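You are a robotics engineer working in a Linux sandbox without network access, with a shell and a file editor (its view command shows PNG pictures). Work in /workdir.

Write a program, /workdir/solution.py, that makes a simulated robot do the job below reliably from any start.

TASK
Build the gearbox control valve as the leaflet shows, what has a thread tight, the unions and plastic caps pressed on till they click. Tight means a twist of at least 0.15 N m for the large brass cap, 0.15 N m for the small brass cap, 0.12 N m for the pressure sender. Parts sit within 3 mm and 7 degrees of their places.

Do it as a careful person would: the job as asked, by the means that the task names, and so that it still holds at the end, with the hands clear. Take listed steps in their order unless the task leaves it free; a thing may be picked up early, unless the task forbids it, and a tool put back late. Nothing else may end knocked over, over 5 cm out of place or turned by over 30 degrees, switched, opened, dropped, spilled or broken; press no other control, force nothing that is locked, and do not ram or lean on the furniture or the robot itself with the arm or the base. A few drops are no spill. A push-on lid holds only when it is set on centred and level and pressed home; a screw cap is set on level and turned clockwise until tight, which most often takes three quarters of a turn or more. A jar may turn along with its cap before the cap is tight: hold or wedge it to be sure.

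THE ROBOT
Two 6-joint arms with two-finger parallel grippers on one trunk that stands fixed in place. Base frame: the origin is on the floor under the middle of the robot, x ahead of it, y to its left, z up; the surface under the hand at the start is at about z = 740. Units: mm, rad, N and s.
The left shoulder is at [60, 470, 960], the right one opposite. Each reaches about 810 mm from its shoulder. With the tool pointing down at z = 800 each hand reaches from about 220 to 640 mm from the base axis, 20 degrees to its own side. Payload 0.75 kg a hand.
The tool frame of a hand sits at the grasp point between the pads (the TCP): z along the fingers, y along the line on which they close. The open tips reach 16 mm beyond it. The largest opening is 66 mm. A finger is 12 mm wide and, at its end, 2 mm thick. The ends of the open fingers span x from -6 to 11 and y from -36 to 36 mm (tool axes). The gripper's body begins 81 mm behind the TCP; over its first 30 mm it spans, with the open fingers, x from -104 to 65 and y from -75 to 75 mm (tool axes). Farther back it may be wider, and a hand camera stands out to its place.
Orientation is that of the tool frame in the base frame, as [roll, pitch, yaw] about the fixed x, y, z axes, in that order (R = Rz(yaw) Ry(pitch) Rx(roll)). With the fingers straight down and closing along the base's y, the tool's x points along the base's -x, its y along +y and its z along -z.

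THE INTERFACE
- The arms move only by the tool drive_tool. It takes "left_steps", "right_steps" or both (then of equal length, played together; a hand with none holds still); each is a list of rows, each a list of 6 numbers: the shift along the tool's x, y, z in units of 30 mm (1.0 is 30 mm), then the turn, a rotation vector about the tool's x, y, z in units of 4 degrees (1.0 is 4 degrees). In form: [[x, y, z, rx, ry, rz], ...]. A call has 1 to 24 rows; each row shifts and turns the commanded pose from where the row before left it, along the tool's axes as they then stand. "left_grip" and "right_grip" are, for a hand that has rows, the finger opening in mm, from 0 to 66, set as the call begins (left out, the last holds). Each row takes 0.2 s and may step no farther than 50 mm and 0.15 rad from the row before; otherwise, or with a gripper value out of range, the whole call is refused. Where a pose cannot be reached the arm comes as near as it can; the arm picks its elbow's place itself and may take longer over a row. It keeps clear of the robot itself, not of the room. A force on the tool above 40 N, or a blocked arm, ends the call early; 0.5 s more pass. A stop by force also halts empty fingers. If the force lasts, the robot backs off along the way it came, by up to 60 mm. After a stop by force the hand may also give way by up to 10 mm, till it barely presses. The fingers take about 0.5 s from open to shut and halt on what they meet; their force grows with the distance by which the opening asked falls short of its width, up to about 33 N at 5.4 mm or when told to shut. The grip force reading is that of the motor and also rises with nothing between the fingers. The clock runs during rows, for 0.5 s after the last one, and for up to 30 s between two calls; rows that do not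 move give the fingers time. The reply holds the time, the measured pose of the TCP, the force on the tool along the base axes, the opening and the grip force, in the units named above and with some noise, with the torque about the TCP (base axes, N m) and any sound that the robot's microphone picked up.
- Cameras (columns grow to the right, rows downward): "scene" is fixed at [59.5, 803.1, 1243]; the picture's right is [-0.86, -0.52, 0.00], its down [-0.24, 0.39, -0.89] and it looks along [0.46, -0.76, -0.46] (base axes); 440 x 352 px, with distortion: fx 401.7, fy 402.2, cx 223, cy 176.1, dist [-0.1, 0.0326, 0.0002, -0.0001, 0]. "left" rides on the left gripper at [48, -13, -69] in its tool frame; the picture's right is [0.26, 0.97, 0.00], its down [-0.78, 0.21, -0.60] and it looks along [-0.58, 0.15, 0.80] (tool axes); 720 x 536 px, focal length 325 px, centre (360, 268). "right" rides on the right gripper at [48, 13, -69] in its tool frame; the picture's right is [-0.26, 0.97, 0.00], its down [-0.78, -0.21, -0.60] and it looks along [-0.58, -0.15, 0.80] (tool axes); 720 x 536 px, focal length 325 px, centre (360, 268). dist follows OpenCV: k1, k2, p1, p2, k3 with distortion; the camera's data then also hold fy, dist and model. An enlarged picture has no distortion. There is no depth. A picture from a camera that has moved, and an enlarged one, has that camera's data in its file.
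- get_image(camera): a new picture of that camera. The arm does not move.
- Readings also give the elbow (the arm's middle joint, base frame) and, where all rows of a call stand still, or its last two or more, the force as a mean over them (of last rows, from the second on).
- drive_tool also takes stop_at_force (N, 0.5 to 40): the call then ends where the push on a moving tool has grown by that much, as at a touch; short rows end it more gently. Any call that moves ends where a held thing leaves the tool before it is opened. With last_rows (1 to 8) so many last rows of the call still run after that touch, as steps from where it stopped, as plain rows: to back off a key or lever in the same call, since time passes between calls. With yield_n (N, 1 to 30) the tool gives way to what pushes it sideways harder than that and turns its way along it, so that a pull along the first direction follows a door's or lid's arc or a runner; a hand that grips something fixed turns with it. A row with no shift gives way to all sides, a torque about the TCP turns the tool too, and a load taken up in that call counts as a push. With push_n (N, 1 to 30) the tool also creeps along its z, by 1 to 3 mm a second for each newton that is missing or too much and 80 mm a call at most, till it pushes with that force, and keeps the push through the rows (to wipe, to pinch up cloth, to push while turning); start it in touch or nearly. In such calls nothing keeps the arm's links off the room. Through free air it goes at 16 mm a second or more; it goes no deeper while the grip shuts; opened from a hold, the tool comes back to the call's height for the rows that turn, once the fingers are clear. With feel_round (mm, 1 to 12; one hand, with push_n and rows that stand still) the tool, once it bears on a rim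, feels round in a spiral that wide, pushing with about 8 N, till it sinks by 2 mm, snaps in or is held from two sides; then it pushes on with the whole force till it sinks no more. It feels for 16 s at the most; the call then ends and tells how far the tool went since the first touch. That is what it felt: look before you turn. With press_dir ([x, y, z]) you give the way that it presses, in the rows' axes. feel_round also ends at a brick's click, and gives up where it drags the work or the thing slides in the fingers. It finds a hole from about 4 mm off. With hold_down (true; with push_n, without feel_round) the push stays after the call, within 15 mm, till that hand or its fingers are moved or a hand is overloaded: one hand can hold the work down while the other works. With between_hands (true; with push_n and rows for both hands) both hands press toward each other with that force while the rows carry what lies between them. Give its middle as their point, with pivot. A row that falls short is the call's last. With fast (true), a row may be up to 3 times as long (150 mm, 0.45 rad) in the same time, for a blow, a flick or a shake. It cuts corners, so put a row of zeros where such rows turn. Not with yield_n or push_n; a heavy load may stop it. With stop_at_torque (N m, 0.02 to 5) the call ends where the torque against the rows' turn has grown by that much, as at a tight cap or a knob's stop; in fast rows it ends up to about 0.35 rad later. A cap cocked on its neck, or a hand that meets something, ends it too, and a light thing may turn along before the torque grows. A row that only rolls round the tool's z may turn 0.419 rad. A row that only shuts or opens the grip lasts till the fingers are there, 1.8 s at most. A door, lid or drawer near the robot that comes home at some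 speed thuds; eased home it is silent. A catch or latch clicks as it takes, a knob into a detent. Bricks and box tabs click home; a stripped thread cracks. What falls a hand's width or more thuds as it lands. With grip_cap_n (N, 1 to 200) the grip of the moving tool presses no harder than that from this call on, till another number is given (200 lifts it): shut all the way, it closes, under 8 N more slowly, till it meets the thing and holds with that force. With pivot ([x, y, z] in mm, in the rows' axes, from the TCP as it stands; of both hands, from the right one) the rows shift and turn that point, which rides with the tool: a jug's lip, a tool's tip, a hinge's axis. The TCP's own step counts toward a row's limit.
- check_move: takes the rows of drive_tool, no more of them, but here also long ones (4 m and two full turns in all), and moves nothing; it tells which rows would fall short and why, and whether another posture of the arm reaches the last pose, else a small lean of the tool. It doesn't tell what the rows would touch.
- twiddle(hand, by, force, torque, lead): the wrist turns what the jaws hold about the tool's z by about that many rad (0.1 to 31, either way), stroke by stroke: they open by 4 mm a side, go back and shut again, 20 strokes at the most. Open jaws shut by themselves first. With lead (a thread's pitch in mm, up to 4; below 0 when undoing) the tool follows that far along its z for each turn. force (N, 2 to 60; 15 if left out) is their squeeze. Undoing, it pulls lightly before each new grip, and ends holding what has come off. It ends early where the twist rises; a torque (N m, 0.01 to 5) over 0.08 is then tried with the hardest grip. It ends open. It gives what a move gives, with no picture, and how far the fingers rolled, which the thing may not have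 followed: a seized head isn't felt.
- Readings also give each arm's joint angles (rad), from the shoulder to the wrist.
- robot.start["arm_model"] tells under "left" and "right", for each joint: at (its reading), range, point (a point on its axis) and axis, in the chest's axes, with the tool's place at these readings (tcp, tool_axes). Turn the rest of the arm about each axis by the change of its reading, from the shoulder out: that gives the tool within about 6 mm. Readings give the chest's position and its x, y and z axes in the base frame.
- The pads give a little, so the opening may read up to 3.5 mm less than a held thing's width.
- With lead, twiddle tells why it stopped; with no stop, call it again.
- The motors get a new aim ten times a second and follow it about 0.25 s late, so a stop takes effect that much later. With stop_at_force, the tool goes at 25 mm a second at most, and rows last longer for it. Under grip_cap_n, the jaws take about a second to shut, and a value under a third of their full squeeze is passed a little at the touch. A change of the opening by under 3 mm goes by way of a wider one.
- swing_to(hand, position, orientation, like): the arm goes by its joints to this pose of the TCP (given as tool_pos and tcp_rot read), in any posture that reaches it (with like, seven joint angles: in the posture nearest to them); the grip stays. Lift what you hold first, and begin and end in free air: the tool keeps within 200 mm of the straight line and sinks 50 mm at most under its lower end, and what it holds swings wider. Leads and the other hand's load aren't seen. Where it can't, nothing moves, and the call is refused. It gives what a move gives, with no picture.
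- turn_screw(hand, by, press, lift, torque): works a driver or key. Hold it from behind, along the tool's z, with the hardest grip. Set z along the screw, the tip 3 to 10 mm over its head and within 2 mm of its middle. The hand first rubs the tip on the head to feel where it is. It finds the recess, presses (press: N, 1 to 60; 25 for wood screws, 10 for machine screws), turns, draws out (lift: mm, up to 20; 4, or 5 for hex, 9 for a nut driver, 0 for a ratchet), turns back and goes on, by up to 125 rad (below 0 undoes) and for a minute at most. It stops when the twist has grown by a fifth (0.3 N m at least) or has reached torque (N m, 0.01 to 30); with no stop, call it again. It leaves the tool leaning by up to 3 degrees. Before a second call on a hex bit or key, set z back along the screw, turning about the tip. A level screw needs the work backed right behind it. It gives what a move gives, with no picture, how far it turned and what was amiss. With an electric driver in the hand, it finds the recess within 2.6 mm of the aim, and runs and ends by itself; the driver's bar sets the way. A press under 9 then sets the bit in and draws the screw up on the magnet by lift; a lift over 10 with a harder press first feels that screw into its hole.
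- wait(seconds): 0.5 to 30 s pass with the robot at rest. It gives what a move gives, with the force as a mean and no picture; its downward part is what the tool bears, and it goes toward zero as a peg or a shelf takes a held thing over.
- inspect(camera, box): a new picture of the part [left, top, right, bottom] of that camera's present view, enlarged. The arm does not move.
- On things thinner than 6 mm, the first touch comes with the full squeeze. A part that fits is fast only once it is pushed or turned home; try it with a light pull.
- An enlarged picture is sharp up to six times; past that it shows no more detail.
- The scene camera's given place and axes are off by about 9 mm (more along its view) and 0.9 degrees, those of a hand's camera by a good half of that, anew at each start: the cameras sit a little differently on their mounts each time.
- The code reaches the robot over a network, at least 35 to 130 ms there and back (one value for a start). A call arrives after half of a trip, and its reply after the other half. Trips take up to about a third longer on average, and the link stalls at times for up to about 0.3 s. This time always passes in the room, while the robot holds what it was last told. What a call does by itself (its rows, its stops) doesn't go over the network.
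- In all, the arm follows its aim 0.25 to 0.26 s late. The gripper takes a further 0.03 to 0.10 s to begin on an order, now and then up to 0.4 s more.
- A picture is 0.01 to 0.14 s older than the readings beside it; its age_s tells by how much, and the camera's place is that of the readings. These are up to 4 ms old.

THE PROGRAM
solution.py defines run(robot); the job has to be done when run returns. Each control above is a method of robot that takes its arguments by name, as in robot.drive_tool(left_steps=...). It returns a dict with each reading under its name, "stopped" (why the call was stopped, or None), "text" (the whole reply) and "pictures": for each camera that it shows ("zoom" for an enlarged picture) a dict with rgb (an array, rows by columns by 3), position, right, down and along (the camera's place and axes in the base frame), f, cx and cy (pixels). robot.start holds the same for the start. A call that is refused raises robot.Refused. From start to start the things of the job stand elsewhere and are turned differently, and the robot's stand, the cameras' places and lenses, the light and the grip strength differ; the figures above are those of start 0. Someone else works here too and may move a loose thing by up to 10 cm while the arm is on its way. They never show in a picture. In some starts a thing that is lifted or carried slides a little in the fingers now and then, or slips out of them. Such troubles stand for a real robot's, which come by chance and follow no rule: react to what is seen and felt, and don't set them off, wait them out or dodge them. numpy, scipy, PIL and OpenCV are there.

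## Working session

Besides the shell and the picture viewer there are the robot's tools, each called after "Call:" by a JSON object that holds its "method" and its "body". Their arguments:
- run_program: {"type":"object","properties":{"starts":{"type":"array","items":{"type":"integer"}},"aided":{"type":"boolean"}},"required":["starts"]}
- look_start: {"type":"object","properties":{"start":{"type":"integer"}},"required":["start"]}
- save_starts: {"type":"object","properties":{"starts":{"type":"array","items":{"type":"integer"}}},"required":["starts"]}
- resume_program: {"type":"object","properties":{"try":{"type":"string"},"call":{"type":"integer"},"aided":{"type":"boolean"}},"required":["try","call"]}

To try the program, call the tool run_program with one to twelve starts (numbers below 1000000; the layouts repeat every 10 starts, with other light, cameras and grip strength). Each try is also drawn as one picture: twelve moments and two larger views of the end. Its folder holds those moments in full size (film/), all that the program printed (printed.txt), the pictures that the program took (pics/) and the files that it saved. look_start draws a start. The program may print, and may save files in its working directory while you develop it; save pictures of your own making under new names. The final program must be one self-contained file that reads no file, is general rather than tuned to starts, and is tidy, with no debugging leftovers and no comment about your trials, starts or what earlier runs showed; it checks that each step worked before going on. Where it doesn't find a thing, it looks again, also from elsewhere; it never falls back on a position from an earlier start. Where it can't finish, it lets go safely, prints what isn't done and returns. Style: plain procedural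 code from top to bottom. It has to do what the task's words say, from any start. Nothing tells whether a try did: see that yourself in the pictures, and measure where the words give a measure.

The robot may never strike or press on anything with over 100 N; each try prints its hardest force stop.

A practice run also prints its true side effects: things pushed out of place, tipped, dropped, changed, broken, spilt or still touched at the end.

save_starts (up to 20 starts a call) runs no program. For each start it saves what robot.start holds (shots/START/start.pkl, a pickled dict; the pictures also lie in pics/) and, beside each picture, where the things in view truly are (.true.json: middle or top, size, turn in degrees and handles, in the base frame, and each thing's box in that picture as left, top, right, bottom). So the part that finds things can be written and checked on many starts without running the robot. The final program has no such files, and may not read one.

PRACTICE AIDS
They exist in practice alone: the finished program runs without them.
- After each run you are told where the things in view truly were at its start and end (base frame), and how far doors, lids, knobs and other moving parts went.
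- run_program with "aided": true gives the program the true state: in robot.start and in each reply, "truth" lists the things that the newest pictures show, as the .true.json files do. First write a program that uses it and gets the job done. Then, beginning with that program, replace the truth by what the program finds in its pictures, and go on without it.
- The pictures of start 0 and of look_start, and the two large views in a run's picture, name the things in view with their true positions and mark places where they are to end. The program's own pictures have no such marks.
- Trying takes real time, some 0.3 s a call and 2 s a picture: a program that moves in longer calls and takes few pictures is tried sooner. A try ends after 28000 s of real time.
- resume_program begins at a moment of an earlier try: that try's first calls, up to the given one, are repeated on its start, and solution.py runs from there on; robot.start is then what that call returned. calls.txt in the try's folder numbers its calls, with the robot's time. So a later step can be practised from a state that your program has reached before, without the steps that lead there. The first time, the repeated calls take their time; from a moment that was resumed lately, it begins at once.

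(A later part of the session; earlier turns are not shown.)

Call:
{"method": "run_program", "body": {"starts": [0,8,4,5], "aided": true}}

```text
start 0: the program ran to its end; ended at 1453 s after 1272 calls; force stops 0; side effects: none; picture: runs/020_start0/film.png
truly, at the start (base frame, mm): valve block middle [495.0, 118.0, 774.0], turned -105.0 degrees; selector spool middle [579.0, 439.0, 774.0], turned -100.0 degrees; red selector lever middle [487.0, 455.0, 764.0], turned -100.0 degrees; bronze piston middle [556.0, 309.0, 769.0], turned -100.0 degrees; steel ball middle [426.0, 332.0, 772.0], turned -100.0 degrees; yellow spring middle [503.0, 385.0, 761.0], turned -100.0 degrees; green spring middle [491.0, 320.0, 761.0], turned -100.0 degrees; oil strainer middle [438.0, 397.0, 772.0], turned -100.0 degrees; large brass cap middle [576.0, -106.0, 770.0], turned -101.0 degrees; small brass cap middle [564.0, -171.0, 770.0], turned -101.0 degrees; pressure sender middle [552.0, -236.0, 768.0], turned -101.0 degrees; brass inlet union middle [512.0, -94.0, 765.0], turned -101.0 degrees; steel outlet union middle [499.0, -159.0, 765.0], turned -101.0 degrees; yellow dust cap middle [447.0, -82.0, 767.0], turned -101.0 degrees; blue dust cap middle [435.0, -147.0, 767.0], turned -101.0 degrees; black lever cap middle [568.0, 374.0, 766.0], turned -100.0 degrees
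truly, at the end (base frame, mm): valve block middle [490.0, 123.0, 774.0], turned -104.0 degrees; selector spool middle [572.0, 438.0, 774.0], turned -103.0 degrees; red selector lever middle [480.0, 457.0, 764.0], turned -102.0 degrees; steel ball middle [328.0, 196.0, 747.0], turned -111.0 degrees; green spring middle [506.0, 90.0, 784.0], turned -118.0 degrees; oil strainer middle [419.0, 386.0, 766.0], turned -43.0 degrees; large brass cap middle [518.0, 143.0, 808.0], turned -6.0 degrees; small brass cap middle [506.0, 90.0, 808.0], turned -11.0 degrees; pressure sender middle [552.0, -236.0, 768.0], turned -101.0 degrees; steel outlet union middle [499.0, -159.0, 765.0], turned -101.0 degrees; blue dust cap middle [435.0, -147.0, 767.0], turned -101.0 degrees; black lever cap middle [557.0, 373.0, 766.0], turned -102.0 degrees; valve parts board middle [494.0, 386.0, 753.0], turned -102.0 degrees; orange towel middle [530.0, -391.0, 761.0]; fittings board middle [499.0, -159.0, 749.0], turned -101.0 degrees; grey boot sock middle [497.0, -553.0, 769.0]

start 8: the program ran to its end; ended at 1514 s after 1375 calls; force stops 0; side effects: none; picture: runs/020_start8/film.png
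truly, at the start (base frame, mm): valve block middle [582.0, 89.0, 774.0], turned -101.0 degrees; selector spool middle [576.0, 439.0, 774.0], turned -92.0 degrees; red selector lever middle [482.0, 442.0, 764.0], turned -92.0 degrees; bronze piston middle [571.0, 307.0, 769.0], turned -92.0 degrees; steel ball middle [440.0, 311.0, 772.0], turned -92.0 degrees; yellow spring middle [508.0, 375.0, 761.0], turned -92.0 degrees; green spring middle [505.0, 309.0, 761.0], turned -92.0 degrees; oil strainer middle [442.0, 377.0, 772.0], turned -92.0 degrees; large brass cap middle [591.0, -93.0, 770.0], turned -91.0 degrees; small brass cap middle [590.0, -159.0, 770.0], turned -91.0 degrees; pressure sender middle [590.0, -225.0, 768.0], turned -91.0 degrees; brass inlet union middle [525.0, -93.0, 765.0], turned -91.0 degrees; steel outlet union middle [524.0, -159.0, 765.0], turned -91.0 degrees; yellow dust cap middle [459.0, -92.0, 767.0], turned -91.0 degrees; blue dust cap middle [458.0, -158.0, 767.0], turned -91.0 degrees; black lever cap middle [574.0, 373.0, 766.0], turned -92.0 degrees
truly, at the end (base frame, mm): valve block middle [582.0, 89.0, 774.0], turned -101.0 degrees; selector spool middle [574.0, 439.0, 774.0], turned -93.0 degrees; red selector lever middle [480.0, 442.0, 764.0], turned -93.0 degrees; steel ball middle [332.0, 204.0, 747.0], turned -70.0 degrees; oil strainer middle [439.0, 378.0, 772.0], turned -92.0 degrees; large brass cap middle [608.0, 111.0, 808.0], turned -5.0 degrees; small brass cap middle [599.0, 58.0, 808.0], turned 53.0 degrees; pressure sender middle [590.0, -225.0, 768.0], turned -91.0 degrees; steel outlet union middle [524.0, -159.0, 765.0], turned -91.0 degrees; black lever cap middle [571.0, 373.0, 766.0],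 turned -92.0 degrees; valve parts board middle [505.0, 375.0, 753.0], turned -92.0 degrees; orange towel middle [530.0, -391.0, 761.0]; fittings board middle [524.0, -159.0, 749.0], turned -91.0 degrees; grey boot sock middle [497.0, -553.0, 769.0]; shallow grey crate middle [560.0, -560.0, 762.0], turned -90.0 degrees; grey boot sock middle [624.0, -560.0, 763.0]

start 4: the program ran to its end; ended at 1448 s after 1341 calls; force stops 0; side effects: none; picture: runs/020_start4/film.png
truly, at the start (base frame, mm): valve block middle [565.0, 104.0, 774.0], turned -94.0 degrees; selector spool middle [582.0, 443.0, 774.0], turned -100.0 degrees; red selector lever middle [490.0, 459.0, 764.0], turned -100.0 degrees; bronze piston middle [560.0, 313.0, 769.0], turned -100.0 degrees; steel ball middle [430.0, 335.0, 772.0], turned -100.0 degrees; yellow spring middle [506.0, 389.0, 761.0], turned -100.0 degrees; green spring middle [495.0, 324.0, 761.0], turned -100.0 degrees; oil strainer middle [441.0, 400.0, 772.0], turned -100.0 degrees; large brass cap middle [598.0, -81.0, 770.0], turned -88.0 degrees; small brass cap middle [600.0, -147.0, 770.0], turned -88.0 degrees; pressure sender middle [603.0, -213.0, 768.0], turned -88.0 degrees; brass inlet union middle [532.0, -83.0, 765.0], turned -88.0 degrees; steel outlet union middle [535.0, -149.0, 765.0], turned -88.0 degrees; yellow dust cap middle [466.0, -85.0, 767.0], turned -88.0 degrees; blue dust cap middle [469.0, -151.0, 767.0], turned -88.0 degrees; black lever cap middle [571.0, 378.0, 766.0], turned -100.0 degrees
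truly, at the end (base frame, mm): valve block middle [565.0, 104.0, 774.0], turned -94.0 degrees; selector spool middle [558.0, 175.0, 793.0], turned -133.0 degrees; red selector lever middle [531.0, 178.0, 806.0], turned -96.0 degrees; bronze piston middle [560.0, 313.0, 769.0], turned -100.0 degrees; steel ball middle [430.0, 335.0, 772.0], turned -100.0 degrees; yellow spring middle [506.0, 389.0, 761.0], turned -100.0 degrees; green spring middle [495.0, 324.0, 761.0], turned -100.0 degrees; large brass cap middle [599.0, -81.0, 770.0], turned -88.0 degrees; small brass cap middle [601.0, -147.0, 770.0], turned -88.0 degrees; pressure sender middle [582.0, 27.0, 806.0], turned -8.0 degrees; brass inlet union middle [540.0, 106.0, 803.0], turned -49.0 degrees; steel outlet union middle [537.0, 54.0, 802.0], turned -41.0 degrees; yellow dust cap middle [540.0, 106.0, 814.0], turned -31.0 degrees; blue dust cap middle [536.0, 54.0, 814.0], turned -41.0 degrees; black lever cap middle [558.0, 175.0, 822.0], turned -119.0 degrees; valve parts board middle [506.0, 389.0, 753.0], turned -100.0 degrees

start 5: the program ran to its end; ended at 1663 s after 1565 calls; force stops 0; side effects: none; picture: runs/020_start5/film.png
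truly, at the start (base frame, mm): valve block middle [499.0, 114.0, 774.0], turned -80.0 degrees; selector spool middle [569.0, 436.0, 774.0], turned -94.0 degrees; red selector lever middle [476.0, 443.0, 764.0], turned -94.0 degrees; bronze piston middle [560.0, 305.0, 769.0], turned -94.0 degrees; steel ball middle [428.0, 314.0, 772.0], turned -94.0 degrees; yellow spring middle [499.0, 375.0, 761.0], turned -94.0 degrees; green spring middle [494.0, 309.0, 761.0], turned -94.0 degrees; oil strainer middle [433.0, 380.0, 772.0], turned -94.0 degrees; large brass cap middle [579.0, -82.0, 770.0], turned -91.0 degrees; small brass cap middle [578.0, -148.0, 770.0], turned -91.0 degrees; pressure sender middle [576.0, -214.0, 768.0], turned -91.0 degrees; brass inlet union middle [513.0, -80.0, 765.0], turned -91.0 degrees; steel outlet union middle [512.0, -146.0, 765.0], turned -91.0 degrees; yellow dust cap middle [447.0, -79.0, 767.0], turned -91.0 degrees; blue dust cap middle [446.0, -145.0, 767.0], turned -91.0 degrees; black lever cap middle [565.0, 370.0, 766.0], turned -94.0 degrees
truly, at the end (base frame, mm): valve block middle [500.0, 114.0, 774.0], turned -80.0 degrees; selector spool middle [476.0, 181.0, 793.0], turned -125.0 degrees; red selector lever middle [448.0, 175.0, 806.0], turned -79.0 degrees; bronze piston middle [560.0, 305.0, 769.0], turned -94.0 degrees; steel ball middle [428.0, 314.0, 772.0], turned -94.0 degrees; yellow spring middle [499.0, 375.0, 761.0], turned -94.0 degrees; green spring middle [494.0, 309.0, 761.0], turned -94.0 degrees; large brass cap middle [579.0, -82.0, 770.0], turned -91.0 degrees; small brass cap middle [578.0, -148.0, 770.0], turned -91.0 degrees; pressure sender middle [535.0, 43.0, 806.0], turned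 -12.0 degrees; brass inlet union middle [475.0, 109.0, 802.0], turned -55.0 degrees; steel outlet union middle [485.0, 58.0, 803.0], turned -57.0 degrees; yellow dust cap middle [475.0, 109.0, 813.0], turned -58.0 degrees; blue dust cap middle [485.0, 58.0, 814.0], turned -49.0 degrees; black lever cap middle [476.0, 181.0, 821.0], turned -111.0 degrees; valve parts board middle [499.0, 375.0, 753.0], turned -94.0 degrees
```

```bash
cd /workdir && grep -v -e CHECKPOINT runs/020_start4/dev.txt | sed -e 's/truth [a-z ]* c \[[^]]*\]//' | grep -v '   turn' | cut -c1-210
```

```text
== pressure sender 46 109.2
  right plan [330. -40. 740.] 8 25 58
  seen [-0.09  0.96  0.21  0.17 -0.    0.43] 0.64  inblock [313.6  60. ] z [750.0, 787.0] yaw -88.0 tilt 0
  seen twice [ 0.16  0.15  0.01  0.09 -0.01  1.02] 0.61
  shut t 125.9 p [ 0.83 -0.44 -1.48] [-0.05  0.05  0.17] F [4.3, 1.88, 6.27] T [-0.2, 0.22, 0.01] w 18.9 20.8 
  in hand 0.6729559748427673  inblock [ 164.2 -227.1] z [761.0, 799.0] yaw -61.0 tilt 1
  stood [ 0.8   1.51 -0.48] [-3.9 -7.   7.4]
  left plan 0 34 -82 -40
  seen [ 0.38 -0.79  1.11  0.07  0.17  1.08] 0.71  inblock [ 160.3 -228.4] z [740.0, 777.0] yaw -61.0 tilt 0
  seen twice [-0.89  0.11  1.03 -0.02  0.01 -1.42] 0.58
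  shut t 160.6 p [-0.35  0.7  -0.7 ] [ 0.32 -0.14  0.01] F [-1.49, 2.6, 3.01] T [0.13, 0.14, -0.13] w 21.0 21.0 
  in hand [ 0.32  0.39 -0.41  0.98  0.42 -1.62] 0.52  inblock [80.9 32.7] z [811.0, 849.0] yaw -7.0 tilt 2
  block seen [ 0.17  0.01  0.45  0.13 -0.07 -0.05] 0.93 104
  enter from [ 0.66 -0.83 -0.01] to [ 0.22  0.32 -2.26]
  seated  inblock [75.6 22.3] z [793.0, 830.0] yaw -8.0 tilt 0
   pull [-1.2   1.22 -2.89] tilt [-0.3 -0.9] yaw -60.2 Fz -6.4 Tz 0.02 20.6 [ 2. 44.  5.  5.  4.  2.]
   back [-1.08  1.17 -3.07] tilt [-0.1 -0.8] yaw -60.5 Fz 2.3 Tz 0.15 20.6 [ -1.  -5. -15.   1.   9.   1.]
   stroke 0 793.4 794.0  inblock [75.6 22.3] z [793.0, 830.0] yaw -69.0 tilt 0
   pull [-1.58  1.32 -3.13] tilt [-0.5 -1. ] yaw -60.7 Fz -7.5 Tz 0.05 18.7 [ 1. 45.  1. 10.  7.  2.]
   back [-1.07  1.03 -3.59] tilt [-0.3 -0.4] yaw -60.4 Fz 10.6 Tz -0.13 18.7 [  0. -12.   4.  -8.  -6.   9.]
   stroke 1 792.9 793.7  inblock [75.6 22.3] z [793.0, 830.0] yaw -123.0 tilt 0
   stroke 2 791.4 793.5  inblock [75.6 22.3] z [792.0, 829.0] yaw 171.0 tilt 0
   stroke 3 792.3 793.2  inblock [75.6 22.3] z [792.0, 829.0] yaw 111.0 tilt 0
   stroke 6 791.3 792.5  inblock [75.6 22.3] z [791.0, 828.0] yaw -68.0 tilt 0
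   stroke 9 790.8 791.7  inblock [75.6 22.3] z [791.0, 828.0] yaw 111.0 tilt 0
   stroke 12 790.3 791.0  inblock [75.6 22.3] z [790.0, 827.0] yaw -69.0 tilt 0
   stroke 15 787.4 790.2  inblock [75.7 21.3] z [789.0, 826.0] yaw 111.0 tilt 0
   stroke 18 788.6 789.5  inblock [75.7 21.3] z [788.0, 825.0] yaw -69.0 tilt 0
   stroke 21 787.9 788.7  inblock [75.7 21.3] z [788.0, 825.0] yaw 111.0 tilt 0
   stroke 24 789.8 788.0  inblock [75.7 21.3] z [787.0, 824.0] yaw -8.0 tilt 0
   stroke 27 787.2 787.2  inblock [75.6 22.3] z [787.0, 824.0] yaw -8.0 tilt 0
   stroke 30 788.6 786.5  inblock [75.6 22.3] z [787.0, 824.0] yaw -8.0 tilt 0
  done  inblock [75.6 22.3] z [787.0, 824.0] yaw -8.0 tilt 0
== strainer 765 814.1
  left plan 0 8 -10 -37
  seen [ 0.22  0.47 -0.19  0.19 -0.16  3.72] 0.87  inblock [-286.6 -144.3] z [758.0, 787.0] yaw -100.0 tilt 0
  seen twice [ 0.09 -0.17  0.5   0.15 -0.01  6.39] 0.82
  shut t 825.8 p [-0.16  1.39 -1.6 ] [ 0.   -0.17  0.13] F [1.24, -0.24, 2.31] T [0.0, 0.18, -0.02] w 15.5 20.9 
  in hand [ 0.14  1.85 -1.61  0.1  -0.13 -0.01] 0.69  inblock [  6.9 -12.5] z [811.0, 841.0] yaw -127.0 tilt 1
  block seen [-0.13  0.4  -0.06 -0.   -0.21 -0.12] 0.94 215
  enter from [-0.62 -0.14 -0.35] to [ 1.24  0.49 -4.38]
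  left 4.3773401738058055
  done  inblock [ -0.3 -24.1] z [755.0, 784.0] yaw -127.0 tilt 0
== inlet union 802 854.7
  right plan [330. -40. 740.] 10 39 58
  seen [ 0.17  0.29 -0.32  0.11 -0.05  4.94] 0.79  inblock [188.8 -19.9] z [748.0, 782.0] yaw -88.0 tilt 0
  seen twice [ 0.14 -0.33  0.71  0.03  0.01  1.46] 0.77
  shut t 874.4 p [ 1.13 -0.2  -1.04] [-0.   -0.12 -0.22] F [1.77, 0.45, 5.87] T [-0.11, 0.22, 0.04] w 12.8 20.6 
  in hand 0.7538461538461538  inblock [ 162.4 -229.2] z [761.0, 795.0] yaw -70.0 tilt 0
  stood [-1.27 -1.64 -0.16] [-4.  -6.6  5.6]
  left plan 0 8 -62 -37
  seen [-0.   -0.59  0.26 -0.02 -0.03 -0.06] 0.83  inblock [ 163.5 -231.2] z [740.0, 774.0] yaw -71.0 tilt 0
  seen twice [-0.67 -0.21  1.62 -0.07 -0.09  1.89] 0.76
  shut t 909.4 p [-1.7   0.89 -0.74] [0.52 0.36 0.21] F [-3.09, 5.78, 2.72] T [0.06, 0.06, -0.02] w 12.7 21.5 
  in hand [ 0.87  0.31 -0.82  0.15 -0.39  0.  ] 0.75  inblock [  7.  -13.5] z [818.0, 852.0] yaw -46.0 tilt 1
  block seen [-0.18  0.17 -0.17 -0.06 -0.21  0.01] 0.95 214
  enter from [ 1.14 -1.12 -0.6 ] to [ 0.54  0.22 -3.38]
   call 855 drive_tool ['heard: snap']
  pressed 4 [  0.77   0.29 -10.73] tilt [ 0.8 -0.7] yaw -35.9 Fz 9.6 Tz -0.04 12.7 [ -0. -18.  -6.   1.  -1.  -2.] [ 0.3   0.06 -0.54]  inblock [ -0.3 -25.1] z [785.0, 819.0] yaw -47.0 tilt 0
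  pressed 10 [  0.99   0.32 -10.98] tilt [ 0.7 -0.5] yaw -35.6 Fz 13.9 Tz 0.0 12.7 [  0. -32. -14.   0.  -6.  -6.] [ 0.22  0.04 -0.41]  inblock [ -0.3 -25.1] z [785.0, 819.0] yaw -47.0 tilt 0
  pressed 16 [  0.73   0.24 -11.07] tilt [ 0.9 -0.6] yaw -35.8 Fz 16.2 Tz 0.08 12.7 [  1. -45. -23.  -1.  -7.  -1.] [ 0.37  0.1  -0.47]  inblock [ -0.3 -25.1] z [785.0, 819.0] yaw -47.0 tilt 0
  pressed 22 [  0.97   0.38 -11.16] tilt [ 0.6 -0.4] yaw -35.6 Fz 22.7 Tz -0.01 12.7 [  0. -59. -31.   0. -13.  -5.] [ 0.25  0.05 -0.27]  inblock [ -0.3 -25.1] z [785.0, 819.0] yaw -47.0 tilt 0
  done  inblock [ -0.3 -25.1] z [785.0, 819.0] yaw -47.0 tilt 0
== outlet union 892 958.3
  right plan [330. -40. 740.] 8 34 58
  seen [ 0.34  0.78 -0.35  0.06 -0.    1.72] 0.79  inblock [254.5 -12.3] z [748.0, 782.0] yaw -88.0 tilt 0
  seen twice [ 0.03 -0.52  0.93 -0.03 -0.01 -1.17] 0.79
  shut t 978.6 p [ 0.63  0.24 -1.46] [-0.01  0.02 -0.1 ] F [3.99, 1.54, 8.61] T [-0.16, 0.24, 0.0] w 8.7 21.0 
  in hand 0.7692307692307693  inblock [ 163.4 -229.2] z [760.0, 795.0] yaw -65.0 tilt 1
  stood [1.03 1.51 0.03] [-2.7 -5.1  5.8]
  left plan 0 14 -62 -41
  seen [ 1.06 -0.86  0.04  0.    0.02 -0.  ] 0.71  inblock [ 161.3 -228.3] z [740.0, 774.0] yaw -65.0 tilt 0
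  seen twice [-0.73 -0.11  1.61 -0.   -0.02 -2.16] 0.67
  shut t 1014.6 p [-0.05  0.28 -1.11] [-0.03 -0.12  0.34] F [-0.05, 0.02, 2.92] T [0.12, 0.04, 0.0] w 18.4 20.6 
  in hand [ 0.94 -0.   -0.33 -0.26 -0.14  0.  ] 0.35  inblock [ 56.2 -15.1] z [806.0, 840.0] yaw -40.0 tilt 1
  block seen [ 0.22 -0.11 -0.1  -0.06 -0.1  -0.03] 0.97 157
  enter from [ 3.45 -0.62  6.73] to [-0.26 -0.09 -3.51]
   call 953 drive_tool ['heard: snap']
  pressed 4 [ 1.13  0.29 -5.26] tilt [0.1 0.1] yaw -44.2 Fz 8.2 Tz 0.01 8.6 [  1. -18.  -6.  -2.  -7.  -0.] [-0.55 -0.02  0.02]  inblock [ 51.8 -24.4] z [785.0, 819.0] yaw -40.0 tilt 0
  pressed 10 [ 0.51  0.23 -9.17] tilt [ 0.2 -0.1] yaw -44.1 Fz 18.1 Tz -0.03 8.6 [  0. -33. -15.   1. -12.  -4.] [ 0.43  0.16 -0.87]  inblock [ 51.8 -24.4] z [785.0, 819.0] yaw -40.0 tilt 0
  pressed 16 [ 0.38  0.29 -9.4 ] tilt [ 0.4 -0.3] yaw -44.1 Fz 22.4 Tz -0.08 8.6 [  1. -47. -24.   2. -18.  -4.] [ 0.66  0.15 -0.8 ]  inblock [ 51.8 -24.4] z [785.0, 819.0] yaw -40.0 tilt 0
  pressed 22 [ 0.19  0.24 -9.48] tilt [ 0.6 -0.3] yaw -44.1 Fz 27.6 Tz -0.09 8.6 [  1. -61. -33.   0. -24.  -3.] [ 0.8   0.14 -0.76]  inblock [ 51.8 -24.4] z [785.0, 819.0] yaw -40.0 tilt 0
  done  inblock [ 51.8 -24.4] z [785.0, 819.0] yaw -40.0 tilt 0
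== yellow dust cap 996 1074.6
  right plan [330. -40. 740.] 8 43 58
  seen [ 0.72  0.08 -0.03 -0.05  0.   -0.01] 0.83  inblock [195.4 -84.6] z [758.0, 776.0] yaw -88.0 tilt 0
  seen twice [ 0.11 -0.45  0.83 -0.02  0.01 -1.97] 0.82
  shut t 1093.9 p [-1.09  0.79 -0.81] [-0.06  0.08 -0.1 ] F [1.03, 0.48, 2.09] T [-0.21, 0.12, -0.02] w 20.3 20.5 
  in hand 0.8055555555555556  inblock [ 161.4 -229.3] z [761.0, 779.0] yaw -72.0 tilt 0
  stood [0.77 1.75 0.81] [ 1.3 -0.2  7.3]
  left plan 0 8 -62 -37
  seen [-0.13 -0.19  0.82  0.05 -0.06  0.69] 0.81  inblock [ 160.3 -228.4] z [740.0, 758.0] yaw -72.0 tilt 0
  seen twice [-0.86 -0.63  2.1  -0.   -0.04  1.09] 0.8
  shut t 1126.8 p [-0.25  0.51 -1.07] [-0.09 -0.07 -0.01] F [1.84, -2.4, 7.15] T [0.19, 0.14, -0.05] w 20.7 21.0 
  in hand [-0.16 -0.01 -0.53  0.06  0.06 -0.  ] 0.79  inblock [  6.  -14.6] z [842.0, 860.0] yaw -46.0 tilt 1
  block seen [ 0.06  0.07 -0.03 -0.11 -0.15  0.06] 0.98 167
  enter from [ 0.28 -0.61 -0.86] to [ 0.08 -0.17 -5.14]
   call 1047 drive_tool ['heard: snap']
  pressed 4 [  0.27   0.13 -14.6 ] tilt [ 1.2 -0.9] yaw -48.0 Fz 7.0 Tz -0.04 20.7 [  0. -17.  -7.  -0.   3.  -1.] [-0.48 -0.18  0.33]  inblock [ -0.3 -24.1] z [804.0, 823.0] yaw -28.0 tilt 3
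  pressed 10 [ -0.53   0.21 -15.3 ] tilt [ 2.  -1.4] yaw -47.9 Fz 16.9 Tz -0.01 20.7 [  1. -32. -14.  -1.   4.  -3.] [ 0.13 -0.18  0.96]  inblock [ -0.3 -25.1] z [804.0, 822.0] yaw -28.0 tilt 0
   call 1061 drive_tool ['heard: pop']
  pressed 16 [ -0.71   0.13 -18.97] tilt [ 2.2 -1.5] yaw -47.8 Fz 23.0 Tz 0.01 18.6 [  1. -44. -21.  -4.  -1.  -3.] [-0.21  0.1  -0.25]  inblock [ -0.3 -25.1] z [804.0, 822.0] yaw -31.0 tilt 0
  pressed 22 [ -0.06   0.31 -19.31] tilt [ 2.3 -1.5] yaw -47.8 Fz 19.1 Tz -0.03 18.6 [  1. -32. -16.  -3.  -1.  -3.] [-0.31 -0.01 -0.  ]  inblock [ -0.3 -24.1] z [804.0, 822.0] yaw -31.0 tilt 0
  done  inblock [ -0.3 -25.1] z [805.0, 823.0] yaw -31.0 tilt 0
== blue dust cap 1082 1173.6
  right plan [330. -40. 740.] 8 38 58
  seen [ 0.57  0.52 -0.08  0.03 -0.07 -0.  ] 0.85  inblock [261.1 -78. ] z [758.0, 776.0] yaw -88.0 tilt 0
  seen twice [ 0.27 -0.7   1.36 -0.   -0.02  0.9 ] 0.81
  shut t 1192.8 p [ 0.01  0.69 -1.79] [-0.08 -0.01 -0.1 ] F [1.53, 0.71, 2.19] T [-0.09, 0.16, 0.0] w 16.8 20.7 
  in hand 0.8135593220338984  inblock [ 161.2 -227.3] z [763.0, 781.0] yaw -70.0 tilt 0
  stood [0.86 1.65 0.51] [-0.5 -2.  10.8]
  left plan 0 16 -62 -41
  seen [-0.21 -0.19  0.76 -0.03  0.05 -1.39] 0.85  inblock [ 160.3 -228.4] z [740.0, 758.0] yaw -70.0 tilt 0
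  seen twice [-0.75 -0.26  1.2  -0.02  0.   -2.13] 0.85
  shut t 1225.7 p [-0.33  0.31 -1.37] [0.09 0.01 0.21] F [-1.35, 3.19, 4.64] T [0.03, 0.01, -0.05] w 16.3 20.8 
  in hand [-0.44 -0.61  0.41 -0.18  0.07  0.02] 0.69  inblock [ 59.1 -13.9] z [847.0, 866.0] yaw -40.0 tilt 2
  block seen [-0.04 -0.01 -0.18  0.01 -0.12 -0.06] 0.97 125
  enter from [-0.29 -0.18 -1.6 ] to [-0.18  0.41 -6.05]
  pressed 4 [  0.6    0.12 -13.52] tilt [ 0.9 -0.8] yaw -49.1 Fz 8.9 Tz -0.03 16.6 [ -0. -18.  -6.   1.  -4.  -3.] [-0.14 -0.16  0.16]  inblock [ 51.8 -24.4] z [805.0, 824.0] yaw -40.0 tilt 2
   call 1139 drive_tool ['heard: snap, pop']
  pressed 10 [  0.31  -0.17 -14.61] tilt [ 1.3 -0.9] yaw -49.1 Fz 18.6 Tz -0.01 16.6 [  0. -33. -15.  -2. -10.  -3.] [0.01 0.25 0.39]  inblock [ 51.8 -24.4] z [804.0, 822.0] yaw -40.0 tilt 0
  pressed 16 [ -0.16  -0.54 -14.93] tilt [ 2.1 -1.6] yaw -49.1 Fz 19.1 Tz -0.01 16.6 [ -0. -47. -24.  -2. -12.  -4.] [0.25 0.32 0.72]  inblock [ 51.8 -24.4] z [804.0, 822.0] yaw -40.0 tilt 0
   call 1161 drive_tool ['heard: snap']
  pressed 22 [ -2.47  -0.39 -20.72] tilt [ 3.3 -2.6] yaw -49.1 Fz 22.9 Tz -0.03 14.3 [  0. -53. -35.  -2. -10.  -4.] [-0.11  0.07  0.14]  inblock [ 51.9 -25.4] z [804.0, 822.0] yaw -41.0 tilt 1
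   call 1163 drive_tool ['heard: pop']
  done  inblock [ 51.9 -25.4] z [805.0, 823.0] yaw -41.0 tilt 0
== spool 1171 1274.5
  left plan 0 8 -2 -30
  seen [-0.65  0.49 -0.05  0.04 -0.11 -0.  ] 0.8  inblock [-339.4   -6.7] z [744.0, 805.0] yaw -100.0 tilt 0
  seen twice [ 0.06  0.34 -0.59 -0.01  0.04  1.8 ] 0.62
  shut t 1285.9 p [ 0.47 -0.13 -1.7 ] [-0.15 -0.09 -0.21] F [1.65, -0.44, 5.37] T [-0.08, 0.26, 0.01] w 13.3 20.5 
  in hand [ 0.1   1.76 -1.16  0.44 -0.4  -0.01] 0.59  inblock [-63.3   1.6] z [809.0, 872.0] yaw -131.0 tilt 3
  block seen [-0.   -0.42 -0.21 -0.13 -0.18  0.1 ] 0.92 139
  enter from [ 0.24 -0.07 -0.71] to [-0.48  0.21 -4.01]
  pressed 4 [  0.34   0.78 -33.57] tilt [ 1.3 -0.9] yaw -125.3 Fz 6.7 Tz -0.03 13.3 [  0. -19.  -5.   3.   1.   1.] [-0.29  0.49 -0.67]  inblock [-70.3 -11.9] z [763.0, 824.0] yaw -133.0 tilt 0
  done  inblock [-70.3 -11.9] z [763.0, 824.0] yaw -133.0 tilt 0
== lever 1229 1333.6
  left plan 0 8 -10 -4
  seen [-0.13  0.39 -0.94  0.09 -0.05  0.17] 0.86  inblock [-348.9  -99.6] z [758.0, 770.0] yaw -100.0 tilt 0
  seen twice [-0.06  0.21  0.08  0.14 -0.09  0.04] 0.87
  shut t 1344.9 p [ 0.03 -0.67 -1.31] [ 0.1  -0.14 -0.5 ] F [-0.86, 0.82, 4.44] T [0.04, -0.07, -0.05] w 27.3 21.0 
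  in hand [-0.01  0.28 -0.42  0.14 -0.   -0.85] 0.84  inblock [-65.2 -28.6] z [839.0, 852.0] yaw -95.0 tilt 1
  block seen [-0.18  0.19 -0.38  0.04 -0.09  0.01] 0.88 85
  enter from [-0.31  0.61 -0.31] to [ 0.35  0.3  -3.64]
  pressed 4 [  0.28  -0.18 -25.76] tilt [ 0.5 -0.2] yaw -94.1 Fz 7.2 Tz -0.01 27.3 [  0. -19.  -5.   3.   0.   4.] [-0.04  0.01 -0.09]  inblock [-70.4 -40. ] z [800.0, 812.0] yaw -94.0 tilt 0
  done  inblock [-70.4 -40. ] z [800.0, 812.0] yaw -94.0 tilt 0
== black cap 1274 1379.9
  left plan 0 8 -10 -30
  seen [-0.26  0.58 -0.22  0.13  0.05 -2.35] 0.74  inblock [-273.8  -13.1] z [758.0, 775.0] yaw -100.0 tilt 0
  seen twice [ 0.23 -0.68  1.24  0.07  0.01  1.52] 0.73
  shut t 1391.1 p [ 0.26  0.04 -0.27] [-0.02 -0.05 -0.19] F [-1.08, 0.18, 4.14] T [0.08, 0.03, -0.04] w 20.9 21.2 
  in hand [-0.    1.07 -1.18 -0.08 -0.1   0.01] 0.69  inblock [-64.1  -0.5] z [842.0, 859.0] yaw -120.0 tilt 0
  block seen [-0.09 -0.19 -0.29 -0.08 -0.18 -0.05] 0.99 106
  enter from [ 0.1  -0.37 -0.83] to [ 0.14 -0.39 -3.61]
  pressed 4 [  0.79  -0.03 -12.01] tilt [ 0.7 -0.4] yaw -120.8 Fz 8.3 Tz -0.02 20.9 [ -0. -18.  -6.   1.  -2.   1.] [-0.03  0.03 -0.09]  inblock [-69.3 -11.9] z [813.0, 830.0] yaw -120.0 tilt 1
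   call 1309 drive_tool ['heard: snap']
  pressed 10 [  0.63   0.27 -13.07] tilt [ 1.8 -1.2] yaw -120.8 Fz 11.6 Tz 0.03 20.9 [ -0. -32. -14.   3.  -2.   1.] [-0.04  0.34 -0.06]  inblock [-69.3 -11.9] z [812.0, 829.0] yaw -120.0 tilt 0
  pressed 16 [  0.2   -0.01 -17.92] tilt [ 2.9 -1.8] yaw -120.8 Fz 20.0 Tz -0.04 21.0 [ -1. -42. -22.   3.  -1.   1.] [ 0.88 -0.23 -0.17]  inblock [-69.3 -11.9] z [812.0, 829.0] yaw -120.0 tilt 0
  pressed 22 [  0.1    0.03 -18.13] tilt [ 3.1 -2. ] yaw -120.8 Fz 24.8 Tz 0.0 21.0 [ -1. -55. -30.   3.  -2.   1.] [ 0.83 -0.12 -0.35]  inblock [-69.3 -11.9] z [812.0, 829.0] yaw -120.0 tilt 0
   call 1333 drive_tool ['heard: pop']
  done  inblock [-70.3 -11.9] z [813.0, 830.0] yaw -119.0 tilt 0
```

```bash
cd /workdir && grep -v -e CHECKPOINT -e 'seen' -e plan -e '  shut' -e stood -e '   stroke' runs/020_start5/dev.txt | sed -e 's/truth [a-z ]* c \[[^]]*\]//' -e 's/\[[-0-9. ]*\] \(\[[-0-9. ]*\]  inblock\)/\1/' | grep -v '   turn' | cut -c1-170; grep -e '   turn' -e '   stroke' runs/020_start4/dev.txt | sed -e 's/truth [a-z ]* c \[[^]]*\]//' | awk '{ if ($1=="turn") {for(i=1;i<=NF;i++) if($i=="Tz") printf "%s:%s ", $2, $(i+1)} else print $0}' | cut -c1-900
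```

```text
== pressure sender 46 106.7
  in hand 0.7232704402515723  inblock [ 121.8 -190. ] z [760.0, 798.0] yaw -62.0 tilt 2
  in hand [-0.08  0.13 -0.04  0.09 -0.34 -0.37] 0.61  inblock [83.5 30. ] z [819.0, 856.0] yaw -13.0 tilt 1
  enter from [ 0.66  0.73 -0.37] to [ 0.96  0.41 -0.7 ]
  in hand [ 0.   -0.01  0.08  0.   -0.26  0.17] 0.71  inblock [86.3 28.5] z [828.0, 865.0] yaw -13.0 tilt 1
  enter from [ 5.72  0.55 -0.16] to [ 3.85  0.34 -0.61]
  in hand [ 0.34 -0.08  0.5   0.13 -0.44  0.53] 0.55  inblock [79.6 25.6] z [795.0, 832.0] yaw -13.0 tilt 1
  enter from [ 0.59  0.69 -1.28] to [ 1.01  0.81 -1.86]
  seated  inblock [76.  22.1] z [793.0, 830.0] yaw -11.0 tilt 0
   pull [-0.41  0.06 -1.77] tilt [-0.2 -0.2] yaw -59.9 Fz -7.4 Tz 0.03 18.5 [ 0. 41.  7.  3.  1. -0.]
   back [ 0.19  0.31 -2.19] tilt [-0.5  0.1] yaw -59.8 Fz 16.4 Tz -0.02 18.5 [ -1. -19.  18.  -0. -20.  -4.]
   pull [-0.36 -0.49 -2.48] tilt [-0.3 -0.4] yaw -59.5 Fz -4.5 Tz -0.05 21.3 [-0. 47. -6.  5.  9. -3.]
   back [-0.11 -0.09 -2.91] tilt [-0.4 -0.3] yaw -59.7 Fz 12.5 Tz 0.01 21.3 [ -4. -10.  -0.   5.  -5. -10.]
  done  inblock [76.  22.1] z [787.0, 824.0] yaw -12.0 tilt 0
== strainer 978 1015.3
  in hand [ 0.25  1.61 -1.17  0.38 -0.17  0.  ] 0.74  inblock [ 11.2 -17.2] z [815.0, 844.0] yaw -121.0 tilt 0
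  enter from [ 0.4   0.05 -0.31] to [ 0.36 -0.15 -3.5 ]
  left 0.21102799481673173
  done  inblock [  0.6 -25.5] z [755.0, 784.0] yaw -127.0 tilt 0
== inlet union 1012 1054.2
  in hand 0.7886178861788617  inblock [ 124.  -189.4] z [765.0, 799.0] yaw -74.0 tilt 1
  in hand [ 0.1   0.17 -0.67  0.04  0.01  0.  ] 0.81  inblock [ 10. -18.] z [811.0, 845.0] yaw -53.0 tilt 1
  enter from [ 0.01 -0.91 -0.41] to [-0.25 -0.26 -3.77]
   call 1071 drive_tool ['heard: snap']
  pressed 4 [ 0.03 -0.14 -9.86] tilt [ 0.4 -0.3] yaw -46.8 Fz 9.3 Tz 0.04 12.6 [ 0.16  0.   -0.25]  inblock [  0.6 -25.5] z [785.0, 819.0] yaw -54.0 tilt 0
  pressed 10 [ 0.07 -0.14 -9.95] tilt [ 0.4 -0.3] yaw -46.7 Fz 11.2 Tz 0.03 12.6 [ 0.16 -0.01 -0.28]  inblock [  0.6 -25.5] z [785.0, 819.0] yaw -54.0 tilt 0
  pressed 16 [ -0.16  -0.18 -11.09] tilt [ 0.7 -0.5] yaw -46.6 Fz 17.8 Tz 0.02 12.6 [0.56 0.12 0.48]  inblock [  0.6 -25.5] z [785.0, 819.0] yaw -54.0 tilt 0
  pressed 22 [ -0.27  -0.08 -11.76] tilt [ 0.4 -0.5] yaw -46.7 Fz 23.1 Tz 0.04 12.6 [0.55 0.13 0.71]  inblock [  0.6 -25.5] z [785.0, 819.0] yaw -54.0 tilt 0
  done  inblock [  0.6 -25.5] z [785.0, 819.0] yaw -54.0 tilt 0
== outlet union 1109 1164.8
  in hand 0.8247422680412371  inblock [ 123.4 -187.3] z [761.0, 796.0] yaw -70.0 tilt 0
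  in hand [-0.03 -0.15 -0.48 -0.    0.08 -0.  ] 0.63  inblock [ 62. -17.] z [813.0, 847.0] yaw -55.0 tilt 0
  enter from [ 0.04 -0.5  -0.14] to [-0.3  -0.4  -4.02]
   call 1166 drive_tool ['heard: snap']
  pressed 4 [-0.59 -0.52 -9.2 ] tilt [ 0.6 -0.1] yaw -46.0 Fz 6.7 Tz 0.0 8.6 [ 0.35  0.23 -0.47]  inblock [ 52.4 -25.5] z [785.0, 820.0] yaw -56.0 tilt 1
  pressed 10 [  0.19  -0.33 -10.23] tilt [ 0.3 -0.2] yaw -46.0 Fz 15.0 Tz 0.01 8.6 [ 0.13  0.15 -0.08]  inblock [ 52.4 -25.5] z [785.0, 819.0] yaw -56.0 tilt 0
  pressed 16 [ -0.11  -0.37 -11.89] tilt [ 0.2 -0.3] yaw -46.1 Fz 20.4 Tz 0.06 8.6 [0.72 0.18 0.76]  inblock [ 52.4 -25.5] z [785.0, 819.0] yaw -56.0 tilt 0
  pressed 22 [  0.16  -0.42 -12.13] tilt [-0.3  0.4] yaw -46.0 Fz 22.8 Tz 0.02 8.6 [0.34 0.22 1.37]  inblock [ 52.4 -25.5] z [785.0, 819.0] yaw -56.0 tilt 0
  done  inblock [ 52.4 -25.5] z [785.0, 819.0] yaw -56.0 tilt 0
== yellow dust cap 1201 1270.1
  in hand 0.7567567567567568  inblock [ 121.8 -190. ] z [762.0, 780.0] yaw -78.0 tilt 0
  in hand [ 0.11 -0.12 -0.69 -0.22  0.1  -0.  ] 0.81  inblock [ 11.5 -15.2] z [838.0, 857.0] yaw -57.0 tilt 1
  enter from [-0.81 -0.07 -1.32] to [ 0.05 -0.18 -4.69]
   call 1256 drive_tool ['heard: snap']
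  pressed 4 [ -0.12  -0.43 -13.61] tilt [-0.  0.] yaw -58.9 Fz 11.3 Tz 0.01 21.0 [-0.22 -0.04  0.03]  inblock [  0.6 -25.5] z [804.0, 822.0] yaw -58.0 tilt 0
   call 1260 drive_tool ['heard: pop']
  pressed 10 [  0.12  -0.19 -13.9 ] tilt [ 0.6 -0.6] yaw -58.9 Fz 16.9 Tz 0.03 21.0 [-0.1   0.    0.08]  inblock [  0.6 -25.5] z [804.0, 822.0] yaw -58.0 tilt 1
  pressed 16 [ -0.09   0.01 -14.1 ] tilt [ 0.9 -0.7] yaw -58.8 Fz 23.5 Tz -0.01 21.0 [0.04 0.03 0.12]  inblock [  0.6 -25.5] z [804.0, 822.0] yaw -58.0 tilt 0
  pressed 22 [ -0.17  -0.28 -15.22] tilt [ 1.3 -1.2] yaw -58.7 Fz 25.1 Tz -0.01 20.4 [0.12 0.12 1.  ]  inblock [  0.6 -25.5] z [804.0, 822.0] yaw -58.0 tilt 0
  done  inblock [  0.6 -25.5] z [804.0, 822.0] yaw -58.0 tilt 0
== blue dust cap 1294 1375.5
  in hand 0.7377049180327869  inblock [ 119.7 -190.7] z [763.0, 781.0] yaw -72.0 tilt 2
  in hand [ 0.38  0.02 -0.16 -0.09  0.06  0.  ] 0.78  inblock [ 61.6 -19. ] z [833.0, 851.0] yaw -47.0 tilt 0
  enter from [-1.25 -0.32 -3.89] to [-1.25 -0.32 -3.89]
  pressed 4 [  0.27  -0.34 -12.91] tilt [ 0.7 -0.4] yaw -56.4 Fz 8.6 Tz 0.01 16.5 [-0.11 -0.07  0.01]  inblock [ 52.5 -24.5] z [805.0, 823.0] yaw -48.0 tilt 1
   call 1356 drive_tool ['heard: snap']
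   call 1360 drive_tool ['heard: pop']
  pressed 10 [ -0.4   -0.47 -14.06] tilt [ 0.9 -0.5] yaw -56.4 Fz 13.6 Tz -0.02 16.5 [-0.1  -0.03  0.02]  inblock [ 52.4 -25.5] z [804.0, 822.0] yaw -48.0 tilt 2
  pressed 16 [  0.24  -0.39 -14.18] tilt [ 2.9 -2.6] yaw -56.2 Fz 19.5 Tz 0.05 16.5 [ 0.32 -0.02  0.09]  inblock [ 53.5 -24.7] z [804.0, 823.0] yaw -48.0 tilt 2
  pressed 22 [ -0.25   0.11 -15.15] tilt [ 3.9 -3.6] yaw -56.4 Fz 30.1 Tz 0.05 16.5 [-0.13 -0.65  0.62]  inblock [ 52.5 -24.5] z [804.0, 822.0] yaw -47.0 tilt 1
  done  inblock [ 52.5 -24.5] z [805.0, 823.0] yaw -49.0 tilt 0
== spool 1390 1483.2
  in hand [-0.1   2.38 -1.67  1.11 -0.33 -0.01] 0.68  inblock [-59.5  -3.7] z [810.0, 872.0] yaw -125.0 tilt 2
  enter from [-1.32  0.15 -0.92] to [ 0.1   0.36 -3.07]
  pressed 4 [ -0.19   0.25 -34.34] tilt [ 1.4 -0.9] yaw -125.1 Fz 8.9 Tz -0.02 13.3 [ 0.37  0.26 -0.15]  inblock [-70.3 -13. ] z [763.0, 824.0] yaw -126.0 tilt 0
  done  inblock [-70.3 -13. ] z [763.0, 824.0] yaw -126.0 tilt 0
== lever 1452 1547.1
  in hand [ 0.08  0.41 -0.3   0.09 -0.12 -0.26] 0.84  inblock [-61.8 -33.8] z [840.0, 852.0] yaw -80.0 tilt 1
  enter from [-0.4  -0.12 -0.06] to [-0.9   0.2  -4.84]
  pressed 4 [  0.63   0.3  -25.14] tilt [0.  0.1] yaw -79.6 Fz 8.4 Tz 0.05 27.3 [-0.06  0.17 -0.37]  inblock [-69.1 -40.6] z [800.0, 812.0] yaw -80.0 tilt 0
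  done  inblock [-68.9 -39.6] z [800.0, 812.0] yaw -80.0 tilt 0
== black cap 1496 1593.3
  in hand [ 0.17  0.78 -0.71 -0.04 -0.12  0.  ] 0.64  inblock [-61.5  -3.4] z [842.0, 860.0] yaw -117.0 tilt 0
  enter from [-1.47  0.42 -0.87] to [-0.22  0.41 -5.32]
   call 1526 drive_tool ['heard: snap']
  pressed 4 [  0.21   0.17 -12.83] tilt [-0.3  0.4] yaw -117.6 Fz 13.6 Tz 0.01 20.8 [-0.03 -0.05  0.04]  inblock [-70.1 -12. ] z [812.0, 829.0] yaw -117.0 tilt 0
  pressed 10 [  0.16   0.14 -12.97] tilt [-0.7  0.6] yaw -117.5 Fz 16.8 Tz -0.07 20.8 [-0.02 -0.13  0.13]  inblock [-70.1 -12. ] z [812.0, 829.0] yaw -117.0 tilt 0
  pressed 16 [  0.17   0.13 -13.18] tilt [-0.7  0.7] yaw -117.5 Fz 18.9 Tz 0.03 20.8 [-0.02 -0.14  0.24]  inblock [-70.1 -12. ] z [812.0, 829.0] yaw -116.0 tilt 0
  pressed 22 [ -1.46   0.17 -16.3 ] tilt [-0.8  0.7] yaw -117.6 Fz 26.9 Tz -0.03 20.2 [ 0.78 -0.   -0.23]  inblock [-70.3 -13. ] z [812.0, 829.0] yaw -112.0 tilt 0
  done  inblock [-70.1 -12. ] z [812.0, 829.0] yaw -111.0 tilt 0
   stroke 0 793.4 794.0  inblock [75.6 22.3] z [793.0, 830.0] yaw -69.0 tilt 0
   stroke 1 792.9 793.7  inblock [75.6 22.3] z [793.0, 830.0] yaw -123.0 tilt 0
   stroke 2 791.4 793.5  inblock [75.6 22.3] z [792.0, 829.0] yaw 171.0 tilt 0
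   stroke 3 792.3 793.2  inblock [75.6 22.3] z [792.0, 829.0] yaw 111.0 tilt 0
   stroke 6 791.3 792.5  inblock [75.6 22.3] z [791.0, 828.0] yaw -68.0 tilt 0
   stroke 9 790.8 791.7  inblock [75.6 22.3] z [791.0, 828.0] yaw 111.0 tilt 0
   stroke 12 790.3 791.0  inblock [75.6 22.3] z [790.0, 827.0] yaw -69.0 tilt 0
   stroke 15 787.4 790.2  inblock [75.7 21.3] z [789.0, 826.0] yaw 111.0 tilt 0
   stroke 18 788.6 789.5  inblock [75.7 21.3] z [788.0, 825.0] yaw -69.0 tilt 0
   stroke 21 787.9 788.7  inblock [75.7 21.3] z [788.0, 825.0] yaw 111.0 tilt 0
1428:0.2 1434:0.26 1435:0.3 1437:0.31 1438:0.3 1440:0.32 1464:0.19 1482:0.21 1483:0.1 1485:0.13 1486:0.15 1488:0.2 1489:0.23 1491:0.2 1492:0.28 1494:0.21 1495:0.29 1497:0.3 1498:0.29 1500:0.25    stroke 24 789.8 788.0  inblock [75.7 21.3] z [787.0, 824.0] yaw -8.0 tilt 0
1506:0.17 1530:0.26 1531:0.2 1533:0.33 1534:0.25 1536:0.28 1537:0.22 1539:0.31 1540:0.29 1542:0.23 1543:0.23 1545:0.19 1546:0.23 1548:0.34 1549:0.31 1551:0.39 1552:0.39 1554:0.33 1555:0.29 1557:0.21 1558:0.21 1560:0.18 1566:0.21 1567:0.09 1569:0.05 1570:0.08 1572:0.09 1573:0.11 1575:0.15 1576:0.11 1578:0.07 1579:0.12 1581:0.11 1582:0.13 1584:0.12 1585:0.17 1587:0.22 1588:0.27 1590:0.28 1591:0.28 1593:0.25 1594:0.24 1596:0.3 1597:0.26 1599:0.32 1600:0.27 1602:0.25 1603:0.28 1605:0.26 1606:0.28 1608:0.31 1609:0.34 1611:0.4 1612:0.45 1614:0.29 1615:0.5 1617:0.35 1618:0.32 1620:0.35 1626:0.21 1627:0.06 1629:0.07 1630:0.04 1632:0.13 1633:0.1 1635:0.15 1636:0.11 1638:0.12 1639:0.12 1641:0.13 1642:0.08 1644:0.15 1645:0.22 1647:0.19 1648:0.27 1650:0.26 1651:0.24 1653:0.26 1654:0.22 1656:0.26 1657:0.32 1659:0.3 1660:0.29 1662:0.27 1663:0.22 1665:0.27 1666:0.29 1668:0.35 1669:0.35 1671:0.39 1672:0
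1686:0.2 1710:0.22 1711:0.27 1713:0.3 1714:0.27 1716:0.17 1717:0.27 1719:0.22 1720:0.26 1722:0.23 1723:0.28 1725:0.34 1726:0.3 1728:0.3 1729:0.38 1731:0.43 1732:0.28 1734:0.25 1735:0.27 1737:0.26 1738:0.21 1740:0.19 1770:0.23 1771:0.24 1773:0.23 1774:0.19 1776:0.2 1777:0.23 1779:0.23 1780:0.25 1782:0.25 1783:0.21 1785:0.24 1786:0.22 1788:0.33 1789:0.35 1791:0.39 1792:0.37 1794:0.34 1795:0.53 1797:0.32 1798:0.33 1800:0.32 1806:0.19 1830:0.32 1831:0.24 1833:0.3 1834:0.24 1836:0.29 1837:0.27 1839:0.25 1840:0.22 1842:0.23 1843:0.19 1845:0.22 1846:0.3 1848:0.33 1849:0.35 1851:0.41 1852:0.42 1854:0.32 1855:0.43 1857:0.21 1858:0.22 1860:0.3    stroke 30 788.6 786.5  inblock [75.6 22.3] z [787.0, 824.0] yaw -8.0 tilt 0
1866:0.19 1890:0.22 1891:0.23 1893:0.26 1894:0.24 1896:0.25 1897:0.21 1899:0.23 1900:0.25 1902:0.18 1903:0.25 1905:0.28 1906:0.27 1908:0.31 1909:0.34 1911:0.37 1912:0.4 1914:0.36 1915:0.49 1917:0.34 1918:0.37 1920:0.32 1926:0.2 1944:0.17 1950:0.27 1951:0.22 1953:0.26 1954:0.24 1956:0.16 1957:0.25 1959:0.25 1960:0.32 1962:0.25 1963:0.23 1965:0.24 1966:0.23 1968:0.33 1969:0.4 1971:0.4 1972:0.47 1974:0.39 1975:0.48 1977:0.31 1978:0.37 1980:0.37 1986:0.2 2004:0.19 2010:0.27 2011:0.26 2013:0.34 2014:0.22 2016:0.24 2017:0.14 2019:0.3 2020:0.23 2022:0.21 2023:0.26 2025:0.2 2026:0.27 2028:0.35 2029:0.32 2031:0.36 2032:0.42 2034:0.26 2035:0.49 2037:0.63 
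```

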